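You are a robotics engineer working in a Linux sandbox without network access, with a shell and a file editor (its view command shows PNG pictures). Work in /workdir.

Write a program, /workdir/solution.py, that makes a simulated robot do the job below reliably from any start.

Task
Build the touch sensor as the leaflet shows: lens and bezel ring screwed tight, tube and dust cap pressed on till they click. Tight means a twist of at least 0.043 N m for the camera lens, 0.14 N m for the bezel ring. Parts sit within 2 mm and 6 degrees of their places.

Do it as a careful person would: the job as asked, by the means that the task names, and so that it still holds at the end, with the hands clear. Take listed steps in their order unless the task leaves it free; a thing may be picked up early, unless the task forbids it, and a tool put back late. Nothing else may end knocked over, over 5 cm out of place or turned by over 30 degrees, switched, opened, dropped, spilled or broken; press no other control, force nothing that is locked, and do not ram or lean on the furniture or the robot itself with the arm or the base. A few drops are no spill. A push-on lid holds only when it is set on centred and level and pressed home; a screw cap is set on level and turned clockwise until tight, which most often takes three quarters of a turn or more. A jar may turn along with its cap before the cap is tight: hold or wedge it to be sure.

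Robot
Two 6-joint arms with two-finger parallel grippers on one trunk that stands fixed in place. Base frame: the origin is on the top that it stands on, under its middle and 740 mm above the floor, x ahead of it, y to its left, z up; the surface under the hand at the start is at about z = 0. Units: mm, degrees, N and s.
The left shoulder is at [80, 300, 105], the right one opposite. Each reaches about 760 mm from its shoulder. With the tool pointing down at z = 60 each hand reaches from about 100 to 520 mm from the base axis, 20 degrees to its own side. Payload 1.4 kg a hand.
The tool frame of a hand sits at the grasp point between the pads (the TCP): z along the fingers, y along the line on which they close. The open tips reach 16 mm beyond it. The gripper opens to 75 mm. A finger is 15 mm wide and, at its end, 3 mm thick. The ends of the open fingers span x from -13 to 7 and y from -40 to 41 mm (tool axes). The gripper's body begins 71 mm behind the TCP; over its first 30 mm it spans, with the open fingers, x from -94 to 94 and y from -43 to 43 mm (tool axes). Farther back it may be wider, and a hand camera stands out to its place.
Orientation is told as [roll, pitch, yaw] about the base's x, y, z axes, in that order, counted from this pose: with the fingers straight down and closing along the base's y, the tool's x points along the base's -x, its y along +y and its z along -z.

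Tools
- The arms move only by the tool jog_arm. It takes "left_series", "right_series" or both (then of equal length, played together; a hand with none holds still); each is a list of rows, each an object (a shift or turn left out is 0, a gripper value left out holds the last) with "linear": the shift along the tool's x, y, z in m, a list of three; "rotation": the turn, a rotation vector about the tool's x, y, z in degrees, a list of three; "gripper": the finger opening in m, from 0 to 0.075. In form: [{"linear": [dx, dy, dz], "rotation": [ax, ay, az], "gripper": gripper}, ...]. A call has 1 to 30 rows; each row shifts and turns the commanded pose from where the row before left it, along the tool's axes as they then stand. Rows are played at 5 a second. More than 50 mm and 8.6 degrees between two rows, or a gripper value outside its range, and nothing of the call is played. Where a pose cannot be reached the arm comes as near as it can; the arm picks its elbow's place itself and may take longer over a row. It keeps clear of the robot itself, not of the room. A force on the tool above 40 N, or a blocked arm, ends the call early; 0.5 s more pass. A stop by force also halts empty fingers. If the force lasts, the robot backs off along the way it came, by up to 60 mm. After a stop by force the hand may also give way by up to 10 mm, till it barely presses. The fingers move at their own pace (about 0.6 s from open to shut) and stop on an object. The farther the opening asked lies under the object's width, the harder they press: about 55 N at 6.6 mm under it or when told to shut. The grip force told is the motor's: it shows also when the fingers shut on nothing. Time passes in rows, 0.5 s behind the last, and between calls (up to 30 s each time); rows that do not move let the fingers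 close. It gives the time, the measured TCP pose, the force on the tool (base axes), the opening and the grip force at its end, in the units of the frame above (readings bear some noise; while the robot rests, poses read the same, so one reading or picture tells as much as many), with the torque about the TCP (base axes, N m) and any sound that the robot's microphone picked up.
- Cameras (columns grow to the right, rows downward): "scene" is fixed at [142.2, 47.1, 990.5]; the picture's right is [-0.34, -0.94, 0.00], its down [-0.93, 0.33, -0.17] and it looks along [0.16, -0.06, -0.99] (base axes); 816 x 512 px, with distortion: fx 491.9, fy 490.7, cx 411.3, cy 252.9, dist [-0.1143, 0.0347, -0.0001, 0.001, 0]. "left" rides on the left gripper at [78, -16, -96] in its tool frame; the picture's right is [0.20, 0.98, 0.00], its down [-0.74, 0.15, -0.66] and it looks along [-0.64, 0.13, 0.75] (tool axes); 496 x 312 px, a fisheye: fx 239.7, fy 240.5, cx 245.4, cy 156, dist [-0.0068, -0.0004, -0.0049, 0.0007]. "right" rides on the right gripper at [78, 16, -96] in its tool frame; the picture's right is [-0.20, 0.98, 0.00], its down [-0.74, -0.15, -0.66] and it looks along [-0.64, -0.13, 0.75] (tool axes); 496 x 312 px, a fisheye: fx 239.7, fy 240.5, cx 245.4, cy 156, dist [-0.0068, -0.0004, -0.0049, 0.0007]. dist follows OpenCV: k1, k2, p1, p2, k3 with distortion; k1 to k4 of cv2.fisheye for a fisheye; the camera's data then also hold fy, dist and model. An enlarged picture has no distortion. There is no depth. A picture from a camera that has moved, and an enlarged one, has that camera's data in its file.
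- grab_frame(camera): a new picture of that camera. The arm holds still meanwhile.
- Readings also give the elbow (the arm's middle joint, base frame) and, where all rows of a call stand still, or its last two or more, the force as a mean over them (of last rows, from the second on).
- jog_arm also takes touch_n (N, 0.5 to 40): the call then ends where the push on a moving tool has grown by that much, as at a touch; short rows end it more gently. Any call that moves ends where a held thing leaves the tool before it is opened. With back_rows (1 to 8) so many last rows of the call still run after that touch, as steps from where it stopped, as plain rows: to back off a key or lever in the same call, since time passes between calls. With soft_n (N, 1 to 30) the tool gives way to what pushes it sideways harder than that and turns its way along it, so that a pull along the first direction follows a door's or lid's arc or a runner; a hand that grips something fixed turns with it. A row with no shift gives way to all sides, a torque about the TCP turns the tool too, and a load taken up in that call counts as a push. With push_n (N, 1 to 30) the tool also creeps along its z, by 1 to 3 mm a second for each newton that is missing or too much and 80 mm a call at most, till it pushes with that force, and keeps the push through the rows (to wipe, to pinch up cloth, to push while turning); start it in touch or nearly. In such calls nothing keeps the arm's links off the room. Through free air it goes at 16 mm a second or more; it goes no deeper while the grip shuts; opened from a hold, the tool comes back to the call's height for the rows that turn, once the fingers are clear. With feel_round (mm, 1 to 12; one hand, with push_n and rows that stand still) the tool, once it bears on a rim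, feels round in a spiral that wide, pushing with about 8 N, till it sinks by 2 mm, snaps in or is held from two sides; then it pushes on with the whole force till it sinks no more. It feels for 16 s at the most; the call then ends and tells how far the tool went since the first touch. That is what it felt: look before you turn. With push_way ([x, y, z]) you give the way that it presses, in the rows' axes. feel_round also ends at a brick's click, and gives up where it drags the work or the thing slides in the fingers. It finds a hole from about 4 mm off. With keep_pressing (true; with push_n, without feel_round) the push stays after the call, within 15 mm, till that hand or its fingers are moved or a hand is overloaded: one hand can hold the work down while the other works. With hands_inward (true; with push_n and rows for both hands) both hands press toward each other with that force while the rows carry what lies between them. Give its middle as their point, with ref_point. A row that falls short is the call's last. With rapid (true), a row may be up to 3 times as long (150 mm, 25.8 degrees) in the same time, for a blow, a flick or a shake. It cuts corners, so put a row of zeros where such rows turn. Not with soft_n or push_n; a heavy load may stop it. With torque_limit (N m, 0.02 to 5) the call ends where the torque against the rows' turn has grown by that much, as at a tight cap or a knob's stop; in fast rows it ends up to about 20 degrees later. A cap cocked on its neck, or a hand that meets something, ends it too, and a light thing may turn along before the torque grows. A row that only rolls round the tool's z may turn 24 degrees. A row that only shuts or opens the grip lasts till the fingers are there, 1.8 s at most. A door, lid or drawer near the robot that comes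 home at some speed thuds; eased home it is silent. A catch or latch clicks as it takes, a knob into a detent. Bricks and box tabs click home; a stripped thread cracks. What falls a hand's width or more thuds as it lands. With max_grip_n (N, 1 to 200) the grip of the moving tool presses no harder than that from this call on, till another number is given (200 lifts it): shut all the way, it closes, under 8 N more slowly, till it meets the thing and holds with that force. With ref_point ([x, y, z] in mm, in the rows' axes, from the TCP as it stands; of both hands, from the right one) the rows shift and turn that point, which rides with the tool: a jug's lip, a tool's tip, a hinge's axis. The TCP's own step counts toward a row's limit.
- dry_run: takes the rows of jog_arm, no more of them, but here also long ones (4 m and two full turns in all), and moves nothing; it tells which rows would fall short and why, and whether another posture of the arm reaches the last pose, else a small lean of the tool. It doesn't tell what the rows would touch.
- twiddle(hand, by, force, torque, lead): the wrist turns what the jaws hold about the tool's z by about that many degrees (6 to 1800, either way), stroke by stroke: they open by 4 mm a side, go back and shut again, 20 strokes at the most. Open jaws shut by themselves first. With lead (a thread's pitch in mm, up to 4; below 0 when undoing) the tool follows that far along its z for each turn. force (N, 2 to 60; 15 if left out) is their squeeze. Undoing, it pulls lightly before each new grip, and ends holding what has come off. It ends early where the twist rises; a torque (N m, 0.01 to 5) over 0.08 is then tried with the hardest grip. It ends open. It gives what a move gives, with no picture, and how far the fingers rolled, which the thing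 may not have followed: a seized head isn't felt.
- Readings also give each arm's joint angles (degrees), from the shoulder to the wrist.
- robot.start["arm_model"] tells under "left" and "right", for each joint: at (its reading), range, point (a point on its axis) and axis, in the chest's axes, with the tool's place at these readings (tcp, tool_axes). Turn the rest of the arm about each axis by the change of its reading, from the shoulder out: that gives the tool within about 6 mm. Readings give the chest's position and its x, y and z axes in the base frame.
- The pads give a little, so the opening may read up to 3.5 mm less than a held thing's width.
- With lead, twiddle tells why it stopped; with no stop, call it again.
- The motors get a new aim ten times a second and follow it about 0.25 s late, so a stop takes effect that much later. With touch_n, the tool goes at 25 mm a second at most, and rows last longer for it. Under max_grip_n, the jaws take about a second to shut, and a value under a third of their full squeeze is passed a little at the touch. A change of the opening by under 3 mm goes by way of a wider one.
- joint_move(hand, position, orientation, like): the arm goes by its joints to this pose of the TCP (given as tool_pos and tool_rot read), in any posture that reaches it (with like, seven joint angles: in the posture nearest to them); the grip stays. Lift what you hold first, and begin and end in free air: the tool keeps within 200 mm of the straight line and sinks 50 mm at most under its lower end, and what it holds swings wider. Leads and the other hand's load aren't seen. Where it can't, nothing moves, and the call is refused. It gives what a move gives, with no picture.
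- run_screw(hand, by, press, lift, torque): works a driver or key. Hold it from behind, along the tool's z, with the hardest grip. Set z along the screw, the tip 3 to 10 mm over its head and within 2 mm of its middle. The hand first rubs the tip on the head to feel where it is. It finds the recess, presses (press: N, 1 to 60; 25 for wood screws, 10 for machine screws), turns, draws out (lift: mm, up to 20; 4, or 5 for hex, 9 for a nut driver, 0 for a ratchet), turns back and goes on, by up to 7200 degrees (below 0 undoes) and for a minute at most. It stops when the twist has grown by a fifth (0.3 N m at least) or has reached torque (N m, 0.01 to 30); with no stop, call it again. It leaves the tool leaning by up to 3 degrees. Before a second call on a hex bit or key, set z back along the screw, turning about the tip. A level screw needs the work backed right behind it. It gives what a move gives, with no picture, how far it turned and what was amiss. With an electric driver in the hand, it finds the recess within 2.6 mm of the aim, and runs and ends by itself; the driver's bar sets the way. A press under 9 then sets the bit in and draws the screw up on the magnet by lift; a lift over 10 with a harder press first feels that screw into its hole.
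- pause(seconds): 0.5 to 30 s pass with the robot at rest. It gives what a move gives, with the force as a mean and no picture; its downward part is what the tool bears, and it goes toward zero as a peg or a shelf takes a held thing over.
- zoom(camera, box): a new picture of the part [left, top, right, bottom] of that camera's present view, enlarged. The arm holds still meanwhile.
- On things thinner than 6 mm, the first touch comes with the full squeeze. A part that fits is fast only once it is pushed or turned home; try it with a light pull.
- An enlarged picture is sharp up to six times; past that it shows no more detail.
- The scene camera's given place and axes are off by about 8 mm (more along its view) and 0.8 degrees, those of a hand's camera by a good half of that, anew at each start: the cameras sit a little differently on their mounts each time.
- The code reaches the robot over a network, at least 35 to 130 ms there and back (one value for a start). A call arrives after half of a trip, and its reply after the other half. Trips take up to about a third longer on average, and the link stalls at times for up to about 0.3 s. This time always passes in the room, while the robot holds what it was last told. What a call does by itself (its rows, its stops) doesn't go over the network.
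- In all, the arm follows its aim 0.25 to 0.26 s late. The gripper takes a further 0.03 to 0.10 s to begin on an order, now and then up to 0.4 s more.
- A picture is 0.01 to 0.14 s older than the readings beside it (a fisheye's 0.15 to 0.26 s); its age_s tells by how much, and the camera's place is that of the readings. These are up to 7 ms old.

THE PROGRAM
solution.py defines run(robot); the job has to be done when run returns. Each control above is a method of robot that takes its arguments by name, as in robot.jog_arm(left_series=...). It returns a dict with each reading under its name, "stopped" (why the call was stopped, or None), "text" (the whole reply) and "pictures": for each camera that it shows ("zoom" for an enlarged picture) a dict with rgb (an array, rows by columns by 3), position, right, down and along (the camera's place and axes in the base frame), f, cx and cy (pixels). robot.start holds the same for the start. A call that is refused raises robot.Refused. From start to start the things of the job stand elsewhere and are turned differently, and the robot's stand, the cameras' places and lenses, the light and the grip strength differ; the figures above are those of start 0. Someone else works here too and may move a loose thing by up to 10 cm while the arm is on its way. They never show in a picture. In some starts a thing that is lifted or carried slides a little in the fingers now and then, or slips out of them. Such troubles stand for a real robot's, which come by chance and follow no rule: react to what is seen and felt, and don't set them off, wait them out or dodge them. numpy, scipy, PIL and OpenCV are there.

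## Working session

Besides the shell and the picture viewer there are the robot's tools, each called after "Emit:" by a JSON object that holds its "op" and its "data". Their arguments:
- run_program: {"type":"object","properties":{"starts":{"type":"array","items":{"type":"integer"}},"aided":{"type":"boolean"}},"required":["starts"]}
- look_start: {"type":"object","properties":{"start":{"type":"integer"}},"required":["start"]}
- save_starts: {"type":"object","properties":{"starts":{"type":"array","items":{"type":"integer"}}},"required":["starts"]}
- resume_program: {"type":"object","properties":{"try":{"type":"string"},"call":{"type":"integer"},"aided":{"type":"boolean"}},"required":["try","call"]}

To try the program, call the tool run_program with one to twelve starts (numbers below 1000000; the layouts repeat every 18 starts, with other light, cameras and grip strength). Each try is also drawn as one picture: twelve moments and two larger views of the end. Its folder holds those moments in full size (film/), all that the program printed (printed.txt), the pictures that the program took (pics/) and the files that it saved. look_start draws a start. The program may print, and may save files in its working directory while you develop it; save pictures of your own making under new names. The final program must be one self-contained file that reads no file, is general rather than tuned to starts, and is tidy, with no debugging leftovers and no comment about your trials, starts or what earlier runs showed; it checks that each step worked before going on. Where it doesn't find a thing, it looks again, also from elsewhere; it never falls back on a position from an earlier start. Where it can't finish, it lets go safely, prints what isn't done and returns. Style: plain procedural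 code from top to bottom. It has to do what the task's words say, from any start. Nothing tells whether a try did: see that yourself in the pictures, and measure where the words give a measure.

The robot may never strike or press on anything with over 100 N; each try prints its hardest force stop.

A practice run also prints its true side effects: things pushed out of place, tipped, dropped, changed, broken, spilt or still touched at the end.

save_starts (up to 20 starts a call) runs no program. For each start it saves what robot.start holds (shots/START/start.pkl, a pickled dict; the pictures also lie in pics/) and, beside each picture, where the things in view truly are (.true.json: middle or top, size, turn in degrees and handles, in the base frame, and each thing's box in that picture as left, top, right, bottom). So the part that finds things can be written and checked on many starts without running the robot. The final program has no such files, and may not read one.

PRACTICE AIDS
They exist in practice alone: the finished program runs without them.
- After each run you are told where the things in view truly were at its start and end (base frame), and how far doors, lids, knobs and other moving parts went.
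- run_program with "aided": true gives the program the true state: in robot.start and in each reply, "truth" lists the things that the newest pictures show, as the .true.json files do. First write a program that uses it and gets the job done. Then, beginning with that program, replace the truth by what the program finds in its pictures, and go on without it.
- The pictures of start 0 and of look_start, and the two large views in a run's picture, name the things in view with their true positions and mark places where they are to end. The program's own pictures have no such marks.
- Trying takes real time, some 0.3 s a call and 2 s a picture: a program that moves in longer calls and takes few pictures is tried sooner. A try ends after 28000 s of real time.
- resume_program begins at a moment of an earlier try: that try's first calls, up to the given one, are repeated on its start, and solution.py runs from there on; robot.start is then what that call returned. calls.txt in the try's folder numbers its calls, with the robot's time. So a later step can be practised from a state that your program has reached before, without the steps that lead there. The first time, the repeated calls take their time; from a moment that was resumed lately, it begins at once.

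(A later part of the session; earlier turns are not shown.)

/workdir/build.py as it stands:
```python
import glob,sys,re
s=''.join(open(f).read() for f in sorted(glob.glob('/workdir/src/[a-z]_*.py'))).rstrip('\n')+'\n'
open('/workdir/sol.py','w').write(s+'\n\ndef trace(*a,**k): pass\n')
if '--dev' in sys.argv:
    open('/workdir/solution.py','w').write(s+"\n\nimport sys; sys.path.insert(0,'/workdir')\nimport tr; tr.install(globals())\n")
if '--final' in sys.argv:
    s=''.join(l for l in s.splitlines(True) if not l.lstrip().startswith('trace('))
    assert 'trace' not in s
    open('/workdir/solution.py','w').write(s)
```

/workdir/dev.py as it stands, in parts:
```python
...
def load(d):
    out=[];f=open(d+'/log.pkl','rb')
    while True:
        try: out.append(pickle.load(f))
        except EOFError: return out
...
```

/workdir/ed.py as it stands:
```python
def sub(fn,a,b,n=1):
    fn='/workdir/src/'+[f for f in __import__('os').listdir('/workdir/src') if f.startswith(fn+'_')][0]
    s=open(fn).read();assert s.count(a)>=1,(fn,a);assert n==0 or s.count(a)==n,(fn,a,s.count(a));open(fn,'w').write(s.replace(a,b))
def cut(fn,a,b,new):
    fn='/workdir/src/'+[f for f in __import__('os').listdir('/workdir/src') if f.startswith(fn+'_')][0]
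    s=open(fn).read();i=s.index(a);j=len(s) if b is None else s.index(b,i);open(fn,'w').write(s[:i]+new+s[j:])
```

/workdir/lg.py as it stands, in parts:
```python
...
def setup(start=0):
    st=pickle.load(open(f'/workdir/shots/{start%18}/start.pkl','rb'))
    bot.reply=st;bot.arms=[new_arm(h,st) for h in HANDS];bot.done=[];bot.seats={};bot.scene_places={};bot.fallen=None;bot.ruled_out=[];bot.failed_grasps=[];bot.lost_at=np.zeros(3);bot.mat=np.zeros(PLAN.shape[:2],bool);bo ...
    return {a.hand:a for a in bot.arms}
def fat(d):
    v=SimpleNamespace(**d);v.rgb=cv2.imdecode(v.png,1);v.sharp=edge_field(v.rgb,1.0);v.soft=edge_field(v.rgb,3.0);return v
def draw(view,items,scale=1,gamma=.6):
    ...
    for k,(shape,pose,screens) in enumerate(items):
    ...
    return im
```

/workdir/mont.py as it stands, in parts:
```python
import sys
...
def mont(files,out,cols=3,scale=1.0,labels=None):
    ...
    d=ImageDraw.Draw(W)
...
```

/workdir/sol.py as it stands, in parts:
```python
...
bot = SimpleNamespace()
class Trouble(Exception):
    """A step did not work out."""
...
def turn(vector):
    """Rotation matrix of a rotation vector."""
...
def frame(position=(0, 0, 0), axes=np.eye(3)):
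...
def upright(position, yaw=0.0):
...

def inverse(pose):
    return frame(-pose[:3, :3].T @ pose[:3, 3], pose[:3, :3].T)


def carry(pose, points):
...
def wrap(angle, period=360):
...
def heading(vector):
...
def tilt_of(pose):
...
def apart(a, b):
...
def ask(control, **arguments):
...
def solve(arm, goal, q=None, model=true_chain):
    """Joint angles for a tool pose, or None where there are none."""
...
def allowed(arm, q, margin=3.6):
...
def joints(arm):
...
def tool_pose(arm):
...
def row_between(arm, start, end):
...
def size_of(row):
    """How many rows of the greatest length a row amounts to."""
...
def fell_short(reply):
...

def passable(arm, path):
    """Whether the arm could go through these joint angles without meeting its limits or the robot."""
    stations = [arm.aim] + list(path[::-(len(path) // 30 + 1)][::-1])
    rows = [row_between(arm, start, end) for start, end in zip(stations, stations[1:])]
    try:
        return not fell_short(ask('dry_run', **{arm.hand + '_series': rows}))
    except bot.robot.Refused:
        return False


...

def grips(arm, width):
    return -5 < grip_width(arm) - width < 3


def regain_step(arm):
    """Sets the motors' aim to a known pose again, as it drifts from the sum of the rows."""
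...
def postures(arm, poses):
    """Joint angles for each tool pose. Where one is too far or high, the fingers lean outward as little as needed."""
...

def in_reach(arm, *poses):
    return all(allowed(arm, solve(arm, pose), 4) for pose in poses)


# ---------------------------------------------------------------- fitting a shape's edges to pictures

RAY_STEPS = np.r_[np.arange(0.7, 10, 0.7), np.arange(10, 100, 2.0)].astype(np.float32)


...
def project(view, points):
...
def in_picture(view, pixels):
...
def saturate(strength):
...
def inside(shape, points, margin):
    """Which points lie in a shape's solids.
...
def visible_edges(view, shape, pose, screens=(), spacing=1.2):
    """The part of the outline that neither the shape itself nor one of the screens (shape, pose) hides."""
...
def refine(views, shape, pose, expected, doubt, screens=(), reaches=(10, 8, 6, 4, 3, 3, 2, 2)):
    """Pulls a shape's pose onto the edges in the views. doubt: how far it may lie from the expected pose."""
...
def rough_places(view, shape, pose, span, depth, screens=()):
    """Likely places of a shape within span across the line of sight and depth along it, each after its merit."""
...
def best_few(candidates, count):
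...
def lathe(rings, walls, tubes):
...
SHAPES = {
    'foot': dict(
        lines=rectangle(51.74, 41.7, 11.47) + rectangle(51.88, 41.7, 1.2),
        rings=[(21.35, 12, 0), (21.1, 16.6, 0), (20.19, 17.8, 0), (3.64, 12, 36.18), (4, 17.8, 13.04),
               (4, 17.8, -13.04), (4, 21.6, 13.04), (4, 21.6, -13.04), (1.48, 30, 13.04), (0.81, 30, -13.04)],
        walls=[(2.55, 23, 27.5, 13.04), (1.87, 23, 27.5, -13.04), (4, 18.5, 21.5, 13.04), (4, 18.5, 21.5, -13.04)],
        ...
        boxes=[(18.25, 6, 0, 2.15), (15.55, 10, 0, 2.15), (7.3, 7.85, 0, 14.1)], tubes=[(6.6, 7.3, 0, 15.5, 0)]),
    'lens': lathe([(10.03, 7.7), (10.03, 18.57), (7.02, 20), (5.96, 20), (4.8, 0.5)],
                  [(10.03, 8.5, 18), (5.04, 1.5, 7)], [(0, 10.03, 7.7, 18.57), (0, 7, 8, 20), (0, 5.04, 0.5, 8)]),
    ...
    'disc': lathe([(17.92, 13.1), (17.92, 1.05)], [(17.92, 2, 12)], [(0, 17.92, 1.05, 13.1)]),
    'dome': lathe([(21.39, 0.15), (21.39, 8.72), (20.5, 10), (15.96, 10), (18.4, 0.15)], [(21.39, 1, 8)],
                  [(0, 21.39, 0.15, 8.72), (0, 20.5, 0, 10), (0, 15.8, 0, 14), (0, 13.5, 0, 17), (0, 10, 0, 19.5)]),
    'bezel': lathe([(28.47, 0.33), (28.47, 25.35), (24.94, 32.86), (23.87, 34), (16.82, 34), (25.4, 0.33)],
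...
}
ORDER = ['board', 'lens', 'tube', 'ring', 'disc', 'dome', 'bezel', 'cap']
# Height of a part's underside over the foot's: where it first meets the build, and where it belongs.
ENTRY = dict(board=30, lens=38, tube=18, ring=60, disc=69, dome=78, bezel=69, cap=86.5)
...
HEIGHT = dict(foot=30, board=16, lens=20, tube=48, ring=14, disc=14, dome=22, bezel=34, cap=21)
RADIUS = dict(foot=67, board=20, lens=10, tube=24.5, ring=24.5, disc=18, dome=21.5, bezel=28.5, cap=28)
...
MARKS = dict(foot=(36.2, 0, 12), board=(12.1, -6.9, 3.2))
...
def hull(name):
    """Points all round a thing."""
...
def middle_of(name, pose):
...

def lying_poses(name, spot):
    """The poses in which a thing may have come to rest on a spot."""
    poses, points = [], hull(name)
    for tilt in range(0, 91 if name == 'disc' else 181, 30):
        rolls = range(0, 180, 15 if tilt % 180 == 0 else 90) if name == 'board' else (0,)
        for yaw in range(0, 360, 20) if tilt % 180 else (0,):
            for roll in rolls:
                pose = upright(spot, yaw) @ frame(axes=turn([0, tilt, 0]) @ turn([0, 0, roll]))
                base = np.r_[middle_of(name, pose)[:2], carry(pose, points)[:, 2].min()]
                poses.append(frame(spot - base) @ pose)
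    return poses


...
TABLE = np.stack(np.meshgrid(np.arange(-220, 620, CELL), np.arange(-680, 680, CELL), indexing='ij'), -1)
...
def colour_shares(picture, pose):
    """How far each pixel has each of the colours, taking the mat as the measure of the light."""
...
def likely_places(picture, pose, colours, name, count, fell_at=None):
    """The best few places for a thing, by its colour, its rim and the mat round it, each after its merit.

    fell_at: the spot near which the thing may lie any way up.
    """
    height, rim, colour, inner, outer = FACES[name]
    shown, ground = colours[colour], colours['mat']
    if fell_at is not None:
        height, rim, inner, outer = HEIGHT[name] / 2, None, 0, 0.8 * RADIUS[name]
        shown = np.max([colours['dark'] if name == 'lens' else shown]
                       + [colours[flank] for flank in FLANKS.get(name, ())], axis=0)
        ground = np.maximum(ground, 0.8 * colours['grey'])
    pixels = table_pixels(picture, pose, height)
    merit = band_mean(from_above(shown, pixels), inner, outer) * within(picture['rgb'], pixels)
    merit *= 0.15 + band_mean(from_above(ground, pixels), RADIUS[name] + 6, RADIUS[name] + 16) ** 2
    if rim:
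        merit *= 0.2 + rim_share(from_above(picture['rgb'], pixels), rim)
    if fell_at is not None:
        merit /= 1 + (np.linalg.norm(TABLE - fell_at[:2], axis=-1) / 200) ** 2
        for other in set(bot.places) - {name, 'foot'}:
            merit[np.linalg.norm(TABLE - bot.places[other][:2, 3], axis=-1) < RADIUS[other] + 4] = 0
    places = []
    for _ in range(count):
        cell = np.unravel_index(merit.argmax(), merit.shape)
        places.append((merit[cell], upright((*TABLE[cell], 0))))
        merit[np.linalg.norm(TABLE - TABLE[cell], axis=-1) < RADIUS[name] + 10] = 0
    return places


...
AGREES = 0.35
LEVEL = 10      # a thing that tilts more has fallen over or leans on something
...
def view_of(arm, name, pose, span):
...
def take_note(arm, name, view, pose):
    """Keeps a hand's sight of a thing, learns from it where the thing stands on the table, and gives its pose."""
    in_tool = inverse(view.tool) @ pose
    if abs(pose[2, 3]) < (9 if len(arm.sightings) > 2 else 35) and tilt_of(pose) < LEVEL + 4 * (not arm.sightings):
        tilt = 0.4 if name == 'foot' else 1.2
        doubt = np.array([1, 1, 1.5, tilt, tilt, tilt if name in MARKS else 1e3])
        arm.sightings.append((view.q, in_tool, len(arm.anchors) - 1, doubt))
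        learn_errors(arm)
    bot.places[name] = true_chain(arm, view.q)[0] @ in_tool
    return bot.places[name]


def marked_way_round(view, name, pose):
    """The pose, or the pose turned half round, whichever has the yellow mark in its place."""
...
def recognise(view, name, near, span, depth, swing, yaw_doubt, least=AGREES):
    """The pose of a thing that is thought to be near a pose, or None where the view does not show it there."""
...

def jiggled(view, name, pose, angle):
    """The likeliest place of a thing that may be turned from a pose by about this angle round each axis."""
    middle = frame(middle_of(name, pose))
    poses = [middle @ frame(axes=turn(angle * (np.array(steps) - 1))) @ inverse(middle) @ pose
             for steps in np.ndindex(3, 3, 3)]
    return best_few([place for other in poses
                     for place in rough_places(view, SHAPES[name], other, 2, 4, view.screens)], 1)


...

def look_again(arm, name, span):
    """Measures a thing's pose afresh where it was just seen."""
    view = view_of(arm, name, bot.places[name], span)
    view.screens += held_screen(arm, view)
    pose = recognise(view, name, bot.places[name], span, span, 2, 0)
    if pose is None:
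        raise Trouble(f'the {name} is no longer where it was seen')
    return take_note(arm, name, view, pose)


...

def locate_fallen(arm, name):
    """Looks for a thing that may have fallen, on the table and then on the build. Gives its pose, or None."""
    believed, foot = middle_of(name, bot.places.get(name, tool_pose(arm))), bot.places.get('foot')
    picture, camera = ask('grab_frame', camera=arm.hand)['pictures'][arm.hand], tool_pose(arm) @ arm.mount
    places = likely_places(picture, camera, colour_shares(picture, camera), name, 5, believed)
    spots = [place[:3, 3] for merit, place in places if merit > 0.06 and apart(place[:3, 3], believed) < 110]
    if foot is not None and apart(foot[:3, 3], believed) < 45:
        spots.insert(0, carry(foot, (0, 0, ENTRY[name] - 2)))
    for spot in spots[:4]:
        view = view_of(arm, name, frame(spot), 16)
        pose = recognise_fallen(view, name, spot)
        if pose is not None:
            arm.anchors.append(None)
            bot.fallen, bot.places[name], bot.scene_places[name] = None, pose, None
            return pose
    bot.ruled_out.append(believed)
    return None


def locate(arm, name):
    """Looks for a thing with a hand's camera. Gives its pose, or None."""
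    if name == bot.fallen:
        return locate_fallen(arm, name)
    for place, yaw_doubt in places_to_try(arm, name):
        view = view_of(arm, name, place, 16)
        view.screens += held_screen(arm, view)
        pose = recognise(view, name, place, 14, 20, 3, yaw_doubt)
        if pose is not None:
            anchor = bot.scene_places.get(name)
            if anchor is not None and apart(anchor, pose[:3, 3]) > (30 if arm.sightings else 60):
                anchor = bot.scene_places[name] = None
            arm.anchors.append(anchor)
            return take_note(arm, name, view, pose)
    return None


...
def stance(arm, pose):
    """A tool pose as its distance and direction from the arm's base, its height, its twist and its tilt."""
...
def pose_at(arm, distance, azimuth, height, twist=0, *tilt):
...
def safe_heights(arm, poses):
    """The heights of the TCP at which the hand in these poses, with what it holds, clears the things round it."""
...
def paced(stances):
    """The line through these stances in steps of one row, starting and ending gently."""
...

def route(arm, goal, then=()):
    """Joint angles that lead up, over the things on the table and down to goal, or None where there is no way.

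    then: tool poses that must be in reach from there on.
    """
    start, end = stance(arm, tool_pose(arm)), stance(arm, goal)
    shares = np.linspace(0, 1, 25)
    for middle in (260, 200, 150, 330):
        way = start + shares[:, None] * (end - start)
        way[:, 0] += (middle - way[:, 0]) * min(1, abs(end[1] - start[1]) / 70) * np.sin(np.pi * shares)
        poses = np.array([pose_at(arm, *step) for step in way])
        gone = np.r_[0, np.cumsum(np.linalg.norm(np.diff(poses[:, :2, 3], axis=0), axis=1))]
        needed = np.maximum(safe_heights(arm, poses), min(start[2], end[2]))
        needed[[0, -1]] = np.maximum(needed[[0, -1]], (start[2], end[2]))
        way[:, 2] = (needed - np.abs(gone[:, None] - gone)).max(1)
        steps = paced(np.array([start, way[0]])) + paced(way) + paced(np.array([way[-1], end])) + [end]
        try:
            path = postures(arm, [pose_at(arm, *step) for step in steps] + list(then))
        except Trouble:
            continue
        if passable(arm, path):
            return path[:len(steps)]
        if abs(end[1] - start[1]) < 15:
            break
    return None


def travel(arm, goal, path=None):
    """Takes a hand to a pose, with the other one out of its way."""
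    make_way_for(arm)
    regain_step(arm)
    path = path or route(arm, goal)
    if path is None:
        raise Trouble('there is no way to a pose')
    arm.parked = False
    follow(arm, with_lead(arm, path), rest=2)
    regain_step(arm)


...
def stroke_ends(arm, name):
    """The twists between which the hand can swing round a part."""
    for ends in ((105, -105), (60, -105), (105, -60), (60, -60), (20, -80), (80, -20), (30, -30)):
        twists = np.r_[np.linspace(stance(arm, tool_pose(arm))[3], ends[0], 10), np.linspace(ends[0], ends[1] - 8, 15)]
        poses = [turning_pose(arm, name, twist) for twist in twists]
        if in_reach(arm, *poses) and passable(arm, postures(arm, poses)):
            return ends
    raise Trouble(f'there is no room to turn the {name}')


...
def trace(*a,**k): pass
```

View /workdir/pics/m.png

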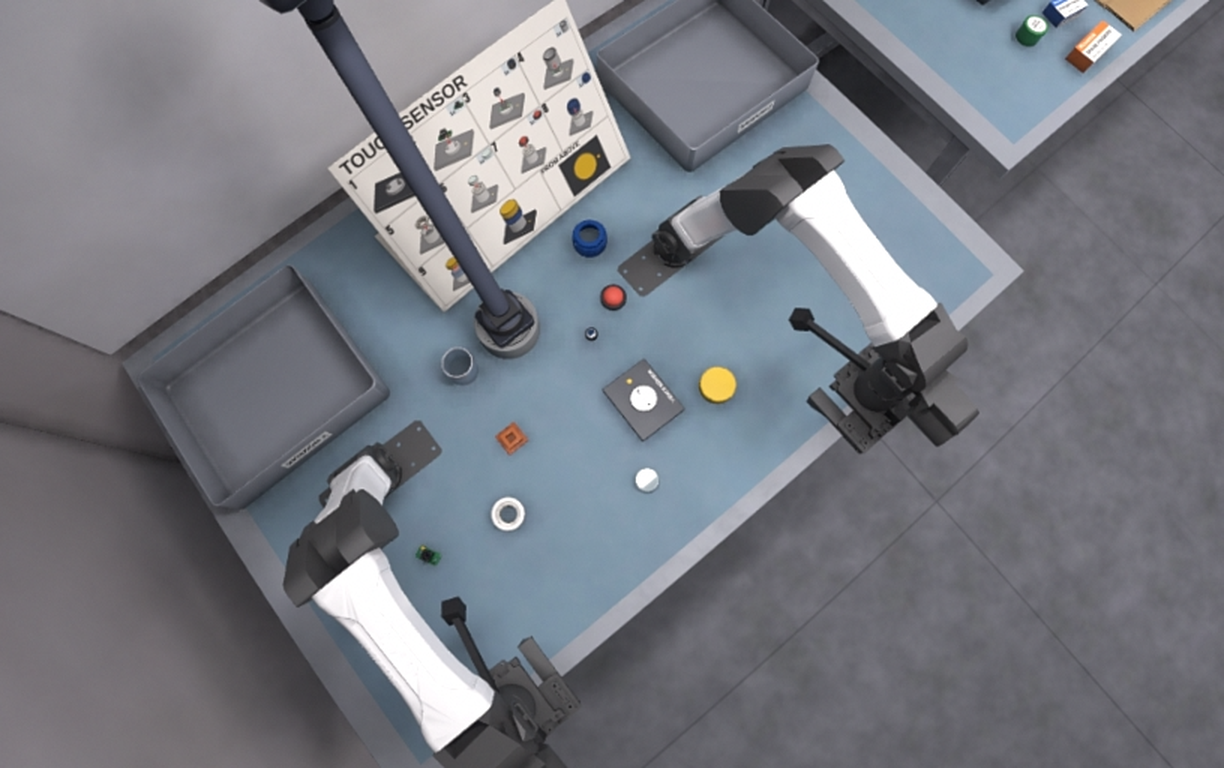

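```bash
cd /workdir; cp -r src old/src_018; cat t14.py | head -40; python3 - <<'E'
from ed import *
# ---- arm
cut('b','def passable(arm, path):','def grips(arm, width):','''def rehearse(arm, path):
    """What would keep the arm from going through these joint angles, in the robot's words; empty where nothing."""
    stations = [arm.aim] + list(path[::-(len(path) // 30 + 1)][::-1])
    rows = [row_between(arm, start, end) for start, end in zip(stations, stations[1:])]
    try:
        reply = ask('dry_run', **{arm.hand + '_series': rows})
    except bot.robot.Refused as refusal:
        return f'refused: {refusal}'
    return reply['text'] if fell_short(reply) else ''


def follow(arm, path, rest=0):
    """Leads the motors' aim through joint angles, and then rests for some rows."""
    stations = [arm.aim]
    for q in list(path) + [path[-1]] * rest:
        parts = int(size_of(row_between(arm, stations[-1], q))) + 1
        stations += list(np.linspace(stations[-1], q, parts + 1)[1:])
    leg = stations[:31]
    rows = [row_between(arm, start, end) for start, end in zip(leg, leg[1:])]
    reply = ask('jog_arm', **{arm.hand + '_series': rows})
    arm.aim = joints(arm) if reply['stopped'] or fell_short(reply) else leg[-1]
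    if arm.holding and not grips(arm, arm.width):
        raise Trouble(f'the {arm.holding} has slipped out')
    if reply['stopped']:
        raise Trouble(reply['stopped'])
    if fell_short(reply):
        regain_step(arm)
        if np.linalg.norm(row_between(arm, arm.aim, leg[-1])['linear']) > 0.025:
            raise Trouble('a move fell short')
    if stations[31:]:
        follow(arm, stations[31:])


''')
cut('b','def in_reach(arm, *poses):',None,'''def in_reach(arm, *poses):
    return all(allowed(arm, solve(arm, pose), 4) for pose in poses)


def attainable(arm, pose):
    """Whether the arm can hold the tool in this pose without meeting its limits or the robot."""
    return in_reach(arm, pose) and 'no clear posture' not in rehearse(arm, [solve(arm, pose)])
''')
sub('i',"in_reach(arm, *poses) and passable(arm, postures(arm, poses))","in_reach(arm, *poses) and not rehearse(arm, postures(arm, poses))")
# ---- route
cut('g','def route(arm, goal, then=()):','def travel(arm','''def ways(start, end):
    """Lines of stances from start to end: first the short way, then some that keep off the robot's own body."""
    shares = np.linspace(0, 1, 25)
    way = start + shares[:, None] * (end - start)
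    way[:, 0] += (260 - way[:, 0]) * min(1, abs(end[1] - start[1]) / 70) * np.sin(np.pi * shares)
    yield way
    for distance in (200, 155):
        for twist in (end[3], 0, 60, -60, 95, -95):
            swing = [np.r_[distance, ends[1:3], twist, 0, 0, 0] for ends in (start, end)]
            corners = [start, np.r_[distance, start[1:]], *swing, np.r_[distance, end[1:]], end]
            yield np.vstack([np.linspace(a, b, 10) for a, b in zip(corners, corners[1:])])


def route(arm, goal, then=()):
    """Joint angles that lead up, over the things on the table and down to goal, or None where there is no way.

    then: tool poses that must be in reach from there on.
    """
    start, end = stance(arm, tool_pose(arm)), stance(arm, goal)
    for way in ways(start, end):
        poses = np.array([pose_at(arm, *step) for step in way])
        gone = np.r_[0, np.cumsum(np.linalg.norm(np.diff(poses[:, :2, 3], axis=0), axis=1))]
        needed = np.maximum(safe_heights(arm, poses), min(start[2], end[2]))
        needed[[0, -1]] = np.maximum(needed[[0, -1]], (start[2], end[2]))
        way[:, 2] = (needed - np.abs(gone[:, None] - gone)).max(1)
        steps = paced(np.array([start, way[0]])) + paced(way) + paced(np.array([way[-1], end])) + [end]
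        try:
            path = postures(arm, [pose_at(arm, *step) for step in steps] + list(then))
        except Trouble:
            continue
        if not rehearse(arm, path):
            return path[:len(steps)]
        if 'no clear posture' in rehearse(arm, path[-1:]):
            break
    return None


''')
E
grep -n "passable" src/*
```

```text
# dataset of 'any way up' views
from lg import *
from tr import TN
D=[];setup(3)
def add(run,idx,name=None):
    V={d['n']:d for d in loadall(f'runs/{run}/views.pkl')}
    for i in idx:
        d=V[i];nm=d['args'][1];v=d['view']
        if 'tool' not in v: continue
        vv=fat(v);h,w=vv.rgb.shape[:2]
        if d['args'][0]=='fallen': p=np.array(d['args'][2],float)
        else:
            ray=vv.pose[:3,:3]@np.r_[(np.array([w/2,h/2])-vv.centre)/vv.f,1];p=vv.pose[:3,3]+ray*(.45*HEIGHT[nm]-vv.pose[2,3])/ray[2];p[2]=0
            if d['args'][0]=='recognise' and d['args'][4]>.3: p=np.r_[middle_of(nm,d['pose'])[:2]+np.random.uniform(-4,4,2),0]
        T=d['truth'][TN[nm]];here=apart(T['centre'],p)<40
        D.append(dict(id=f'{run[2:3]}_{run[9:]}#{i}',name=nm,view=v,spot=p,tilt=T['tilt'] if here else None))
add('018_start1',[16,19,25,31,32,37,38,43,60,65,72,74,77,85,93])
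add('018_start6',[14,22,23,49,50,51,52,55,56,88,92,96,100,105,110])
add('018_start10',[16,22,28,32,38,40,46,51,52,53,63])
add('018_start7',[11,15,70,71]);add('017_start4',[18]);add('016_start3',[14,19])
for run in('018_start0','018_start14'):
    V=loadall(f'runs/{run}/views.pkl');seen=set()
    for d in V:
        if d['args'][0]=='recognise' and d['args'][2]==14 and d['args'][1]!='foot' and d['args'][1] not in seen and d['args'][4]>.35: seen.add(d['args'][1]);add(run,[d['n']])
pickle.dump(D,open('fallen.pkl','wb'));print(len(D))
```

```bash
cd /workdir; python3 - <<'E'
from ed import *
sub('d',"""    'lens': lathe([(10.03, 7.7), (10.03, 18.57), (7.02, 20), (5.96, 20), (4.8, 0.5)],""",
"""    'lens': lathe([(10.03, 7.7), (10.03, 18.57), (7.02, 20), (5.96, 20), (4.8, 0.5)],""")
sub('d',"""ORDER = ['board',""","""# Fine rings, (radius, z), that tell which way up a fallen part lies.
DETAILS = dict(lens=[(3.7, 0.4), (5.1, 7.6)], tube=[(24.6, 40.8), (24.6, 42.3), (24.6, 43.8)], dome=[(19.2, 5)])
ORDER = ['board',""")
sub('d',"""(15.96, 10), (18.4, 0.15)], [(21.39, 1, 8)],
                  [(0, 21.39, 0.15, 8.72), (0, 20.5, 0, 10), (0, 15.8, 0, 14), (0, 13.5, 0, 17), (0, 10, 0, 19.5)]),""",
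"""(15.96, 10), (19.2, 0.15)], [(21.39, 1, 8)],
                  [(19.2, 21.39, 0.15, 8.72), (0, 20.5, 5, 10), (0, 15.8, 5, 14), (0, 13.5, 5, 17), (0, 10, 5, 19.5)]),""")
cut('d','def lying_poses(name, spot):',None,'''def lying_poses(name, spot, tilt):
    """The poses in which a thing may have come to rest on a spot, with this tilt."""
    poses, points = [], hull(name)
    rolls = range(0, 180, 15 if tilt % 180 == 0 else 90) if name == 'board' else (0,)
    for yaw in range(0, 360, 20) if tilt % 180 else (0,):
        for roll in rolls:
            pose = upright(spot, yaw) @ frame(axes=turn([0, tilt, 0]) @ turn([0, 0, roll]))
            base = np.r_[middle_of(name, pose)[:2], carry(pose, points)[:, 2].min()]
            poses.append(frame(spot - base) @ pose)
    return poses
''')
sub('a',"def inverse(pose):",'''def levelled(pose):
    return upright(pose[:3, 3], heading(pose[:3, 0]))


def inverse(pose):''')
cut('f','def jiggled(view, name, pose, angle):','def look_again(','''def jiggled(view, shape, pose, middle, angle):
    """The likeliest place of a shape that may be turned about its middle by about this angle round each axis."""
    poses = [pose @ frame(middle, turn(angle * (np.array(steps) - 1))) @ frame(-middle) for steps in np.ndindex(3, 3, 3)]
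    return best_few([place for other in poses for place in rough_places(view, shape, other, 2, 4, view.screens)], 1)


def explained(view, name, shape, pose):
    """The share of the edges round a thing that its shape in this pose accounts for."""
    strength, middle = saturate(np.sqrt(view.sharp[..., 0] + view.sharp[..., 2])) ** 4, middle_of(name, pose)
    radius = view.f * (np.hypot(RADIUS[name], HEIGHT[name] / 2) + 8) / np.linalg.norm(middle - view.pose[:3, 3])
    strength *= np.linalg.norm(np.indices(strength.shape).T - project(view, middle)[::-1], axis=-1).T < radius
    pixels = project(view, carry(pose, visible_edges(view, shape, pose, view.screens, 0.4)[0]))
    drawn = np.zeros(strength.shape, np.uint8)
    drawn[tuple(np.int_(pixels[in_picture(view, pixels)] + 0.5).T[::-1])] = 1
    drawn = cv2.dilate(drawn, cv2.getStructuringElement(cv2.MORPH_ELLIPSE, (7, 7)))
    return (strength * drawn).sum() / (strength.sum() + 1)


def recognise_lying(view, name, spot, tilt):
    """The likeliest pose of a thing that lies near a spot with about this tilt, after its merit (0 to 1)."""
    shape = dict(SHAPES[name], rings=SHAPES[name]['rings'] + [(*ring, 0) for ring in DETAILS.get(name, ())])
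    starts, found = [], []
    for guess in lying_poses(name, spot, tilt):
        places = rough_places(view, shape, guess, 14, 0 if tilt % 180 else 8, view.screens)
        starts += best_few(places, 1 if tilt % 180 or name == 'board' else 4)
    for angle, count in ((10, 4), (5, 2)) if tilt % 180 else ():
        starts = [best for _, pose in best_few(starts, count)
                  for best in jiggled(view, shape, pose, middle_of(name, frame()), angle)]
    for _, start in best_few(starts, 4):
        pose, agreement = refine([view], shape, start, start, [10] * 3 + [6] * 3, view.screens)
        afloat, slant = carry(pose, hull(name))[:, 2].min() - spot[2], abs(wrap(tilt_of(pose), 90))
        merit = np.sqrt(agreement * explained(view, name, shape, pose)) / (1 + (afloat / 16) ** 2)
        found.append((merit * (1 if slant < LEVEL else 0.85) + 0.02 * (tilt_of(pose) < LEVEL), pose))
    merit, pose = max(found, key=lambda pair: pair[0], default=(0, frame()))
    trace('lying', name, spot, tilt, tilt_of(pose), merit, keep=(view, shape, pose) if tilt == 0 or merit > 0.3 else None)
    return merit, pose


def recognise_fallen(views, name):
    """The pose of a thing that may lie any way up in one of some views, each after its spot; or None."""
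    merit, pose, best_view = 0.3, None, None
    for tilt in (0, 90, 30, 60) if name == 'disc' else (0, 180, 90, 30, 60, 120, 150):
        for spot, view in views:
            merit, pose, best_view = max((merit, pose, best_view), (*recognise_lying(view, name, spot, tilt), view),
                                         key=lambda option: option[0])
        if merit > 0.5 and tilt:
            break
    if pose is None:
        return None
    if name not in MARKS:
        return pose @ upright((0, 0, 0), heading(pose[2 if LEVEL < tilt_of(pose) < 180 - LEVEL else 0]))
    if tilt_of(pose) < LEVEL:
        return marked_way_round(best_view, name, pose)
    believed = bot.places.get(name, pose)
    return pose if pose[:3, 0] @ believed[:3, 0] > 0 else pose @ upright((0, 0, 0), 180)


''')
sub('f',"""    pose = recognise(view, name, bot.places[name], span, span, 2, 0)
""","""    least = AGREES if tilt_of(bot.places[name]) < LEVEL else AGREES - 0.1
    pose = recognise(view, name, bot.places[name], span, span, 2, 0, least)
""")
cut('f','def locate_fallen(arm, name):','def locate(arm','''def locate_fallen(arm, name):
    """Looks for a thing that may have fallen, on the table or on the build. Gives its pose, or None."""
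    believed, foot = middle_of(name, bot.places.get(name, tool_pose(arm))), bot.places.get('foot')
    picture, camera = ask('grab_frame', camera=arm.hand)['pictures'][arm.hand], tool_pose(arm) @ arm.mount
    spots = [believed * (1, 1, 0)]
    for merit, place in likely_places(picture, camera, colour_shares(picture, camera), name, 4, believed):
        if merit > 0.06 and 7 < apart(place[:3, 3], believed) < 110:
            spots.append(place[:3, 3])
    if foot is not None:
        spots = [spot + (0, 0, 12 * inside(SHAPES['foot'], carry(inverse(foot), spot + (0, 0, 6)), 0)) for spot in spots]
        if apart(foot[:3, 3], believed) < 40:
            spots[0] = carry(foot, (0, 0, ENTRY[name] - 2))
    pose = recognise_fallen([(spot, view_of(arm, name, frame(spot), 18)) for spot in spots[:3]], name)
    if pose is None:
        bot.ruled_out.append(believed)
    else:
        arm.anchors.append(None)
        bot.places[name], bot.scene_places[name] = pose, None
    return pose


''')
sub('f',"""        pose = recognise(view, name, place, 14, 20, 3, yaw_doubt)
""","""        swing = 0.5 if name == 'foot' and len(arm.sightings) > 2 else 3
        pose = recognise(view, name, levelled(place), 14, 20, swing, yaw_doubt)
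""")
sub('f',"""    in_tool = inverse(view.tool) @ pose
    if abs(pose[2, 3]) < (9 if len(arm.sightings) > 2 else 35) and tilt_of(pose) < LEVEL + 4 * (not arm.sightings):
""","""    in_tool, foot = inverse(view.tool) @ pose, bot.places.get('foot')
    on_foot = name != 'foot' and foot is not None and apart(foot[:3, 3], pose[:3, 3]) < 50
    low = abs(pose[2, 3]) < (9 if len(arm.sightings) > 2 else 35)
    if low and not on_foot and tilt_of(pose) < LEVEL + 4 * (not arm.sightings):
""")
sub('e',"""        merit /= 1 + (np.linalg.norm(TABLE - fell_at[:2], axis=-1) / 200) ** 2
""","""        merit /= 1 + (np.linalg.norm(TABLE - fell_at[:2], axis=-1) / 200) ** 2
        merit *= 0.15 + 0.85 * cv2.resize(cv2.blur(bot.mat * 1.0, (5, 5)), merit.shape[::-1])
""")
E
python3 build.py; cat > t18.py <<'E'
from lg import *
from multiprocessing import Pool
import time
cv2.setNumThreads(1);setup(3)
D=pickle.load(open('fallen.pkl','rb'))
def job(d):
    v=fat(d['view']);t0=time.process_time()
    R=[(*recognise_lying(v,d['name'],d['spot'],t),t) for t in ((0,90,30,60) if d['name']=='disc' else (0,180,90,30,60,120,150))]
    o=sorted([(m,tilt_of(p),t) for m,p,t in R],reverse=True);k=[]
    for x in o:
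        if all(abs(x[1]-y[1])>20 for y in k): k.append(x)
    ok=('--' if k[0][0]<.3 else 'FP') if d['tilt'] is None else 'lo' if k[0][0]<.3 else 'ok' if abs(k[0][1]-d['tilt'])<12 else 'XX'
    return f"{d['id']:9s} {d['name']:5s} {str(d['tilt']):4s} {ok} "+' | '.join(f'{s:.2f} t{t:3.0f}' for s,t,g in k[:3])+f' {time.process_time()-t0:.0f}s'
if __name__=='__main__':
    S=[d for d in D if len(sys.argv)<2 or d['name'] in sys.argv[1:]]
    print('\n'.join(Pool(2).map(job,S,1)))
E
time OMP_NUM_THREADS=1 python3 t18.py
```

```text
8_1#16    board 180  ok 0.62 t179 | 0.40 t126 | 0.27 t  3 18s
8_1#19    board 180  ok 0.57 t178 | 0.35 t135 | 0.32 t 20 16s
8_1#25    board 180  XX 0.38 t135 | 0.35 t178 | 0.32 t  2 16s
8_1#31    board 99   XX 0.39 t  4 | 0.36 t 90 | 0.21 t 34 18s
8_1#32    board 99   ok 0.59 t 99 | 0.37 t 73 | 0.32 t 42 17s
8_1#37    board 99   XX 0.39 t 85 | 0.27 t 15 | 0.23 t178 16s
8_1#38    board 99   ok 0.60 t 99 | 0.32 t  2 | 0.31 t 73 15s
8_1#43    board 99   XX 0.41 t 85 | 0.27 t 16 | 0.26 t149 15s
8_1#60    board 99   ok 0.60 t 99 | 0.33 t  2 | 0.30 t 40 17s
8_1#65    board 0    ok 0.67 t  2 | 0.32 t116 | 0.30 t 50 15s
8_1#72    lens  90   ok 0.31 t 89 | 0.29 t  0 | 0.26 t179 8s
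8_1#74    lens  90   ok 0.35 t 89 | 0.29 t  1 | 0.26 t180 8s
8_1#77    lens  90   ok 0.42 t 90 | 0.22 t179 | 0.20 t  1 8s
8_1#85    lens  90   ok 0.35 t 88 | 0.28 t  1 | 0.26 t179 8s
8_1#93    lens  90   ok 0.36 t 88 | 0.28 t  1 | 0.26 t179 8s
8_6#14    lens  180  ok 0.49 t179 | 0.35 t  1 | 0.32 t 85 8s
8_6#22    tube  90   ok 0.39 t 96 | 0.27 t  1 | 0.20 t150 13s
8_6#23    tube  90   ok 0.47 t 90 | 0.24 t141 | 0.22 t  1 12s
8_6#49    tube  90   ok 0.36 t 96 | 0.28 t  1 | 0.22 t 32 13s
8_6#50    tube  None -- 0.17 t 95 | 0.16 t 15 | 0.13 t180 13s
8_6#51    tube  90   XX 0.31 t 76 | 0.22 t 26 | 0.20 t 49 12s
8_6#52    tube  None -- 0.26 t 96 | 0.19 t 56 | 0.18 t  1 12s
8_6#55    tube  90   ok 0.44 t 91 | 0.24 t  1 | 0.21 t154 12s
8_6#56    tube  90   ok 0.38 t 84 | 0.23 t  1 | 0.22 t140 15s
8_6#88    lens  180  ok 0.44 t179 | 0.42 t  2 | 0.24 t110 11s
8_6#92    lens  180  XX 0.31 t  2 | 0.31 t178 | 0.27 t 86 11s
8_6#96    lens  180  ok 0.32 t179 | 0.31 t  1 | 0.26 t140 11s
8_6#100   lens  180  ok 0.45 t179 | 0.42 t  2 | 0.24 t108 11s
8_6#105   board 0    ok 0.65 t  1 | 0.25 t125 | 0.25 t 48 16s
8_6#110   board 0    ok 0.65 t  1 | 0.36 t 94 | 0.22 t142 16s
8_10#16   tube  0    ok 0.62 t  1 | 0.46 t180 | 0.29 t 62 15s
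8_10#22   ring  0    ok 0.60 t  1 | 0.41 t179 | 0.22 t 30 11s
8_10#28   dome  180  ok 0.54 t179 | 0.31 t  2 | 0.28 t118 12s
8_10#32   dome  180  ok 0.44 t180 | 0.31 t 92 | 0.27 t154 11s
8_10#38   dome  180  ok 0.53 t179 | 0.32 t118 | 0.31 t  2 10s
8_10#40   dome  180  ok 0.53 t179 | 0.34 t123 | 0.31 t  2 9s
8_10#46   dome  180  ok 0.53 t179 | 0.31 t118 | 0.30 t  2 9s
8_10#51   dome  180  lo 0.29 t  3 | 0.23 t179 | 0.19 t 56 9s
8_10#52   dome  180  ok 0.39 t178 | 0.27 t 96 | 0.19 t  1 10s
8_10#53   dome  None FP 0.43 t 66 | 0.38 t117 | 0.22 t179 11s
8_10#63   cap   180  ok 0.63 t179 | 0.60 t  0 | 0.22 t 35 11s
8_7#11    board 0    ok 0.51 t  1 | 0.25 t 51 | 0.24 t177 16s
8_7#15    board None FP 0.43 t 90 | 0.23 t  0 | 0.09 t 27 9s
8_7#70    tube  0    lo 0.24 t179 | 0.22 t  0 | 0.16 t158 14s
8_7#71    tube  None -- 0.27 t 98 | 0.22 t  1 | 0.20 t 50 14s
7_4#18    board 25   ok 0.52 t 25 | 0.34 t  2 | 0.30 t166 15s
6_3#14    board 180  ok 0.67 t179 | 0.39 t132 | 0.37 t  1 16s
6_3#19    board 180  ok 0.50 t179 | 0.25 t 98 | 0.23 t  1 23s
8_0#13    board 0    ok 0.52 t  2 | 0.24 t 50 | 0.23 t121 18s
8_0#24    lens  0    ok 0.55 t  1 | 0.31 t 29 | 0.31 t179 11s
8_0#44    tube  0    ok 0.63 t  0 | 0.48 t179 | 0.34 t 59 16s
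8_0#56    ring  0    ok 0.63 t  0 | 0.42 t180 | 0.25 t139 13s
8_0#67    disc  0    ok 0.69 t  2 | 0.38 t 31 | 0.26 t 57 6s
8_0#78    dome  0    ok 0.60 t  0 | 0.27 t177 | 0.24 t130 12s
8_0#89    bezel 0    ok 0.59 t  0 | 0.31 t178 | 0.23 t 42 13s
8_0#111   cap   0    ok 0.75 t  1 | 0.55 t179 | 0.26 t 29 12s
8_14#14   board 0    ok 0.63 t  1 | 0.28 t 83 | 0.27 t125 19s
8_14#27   lens  0    ok 0.57 t  2 | 0.36 t179 | 0.32 t 46 12s
8_14#47   tube  0    ok 0.65 t  1 | 0.51 t179 | 0.33 t 54 17s
8_14#58   ring  0    ok 0.62 t  1 | 0.43 t179 | 0.27 t135 13s
8_14#69   disc  0    ok 0.63 t  2 | 0.38 t 31 | 0.24 t 58 6s
8_14#80   dome  0    ok 0.62 t  0 | 0.29 t178 | 0.27 t130 12s
8_14#91   bezel 0    ok 0.57 t  0 | 0.32 t178 | 0.19 t156 14s
8_14#113  cap   0    ok 0.75 t  0 | 0.59 t180 | 0.31 t150 12s
real	7m4.615s
user	13m40.817s
sys	0m6.668s
```

```bash
cd /workdir; cat > t19.py <<'E'
from lg import *
from mont import mont
setup(3)
D={d['id']:d for d in pickle.load(open('fallen.pkl','rb'))};ims=[];lab=[]
for a in sys.argv[1:]:
    i,t=a.split(':');d=D[i];v=fat(d['view']);n=d['name']
    m,p=recognise_lying(v,n,d['spot'],int(t))
    im=draw(v,[(SHAPES[n],p,v.screens)],400/max(v.rgb.shape[:2]),.55);ims.append(im);lab.append(f'{i} {m:.2f} t{tilt_of(p):.0f} z{carry(p,hull(n))[:,2].min():.0f}')
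mont(ims,'pics/m.png',4,1,lab)
E
OMP_NUM_THREADS=1 python3 t19.py 8_7#70:0 8_6#92:180 8_6#88:0 8_1#37:90 8_1#31:90 8_10#53:60 8_7#15:90 8_1#72:90
```

```text
(no output)
```

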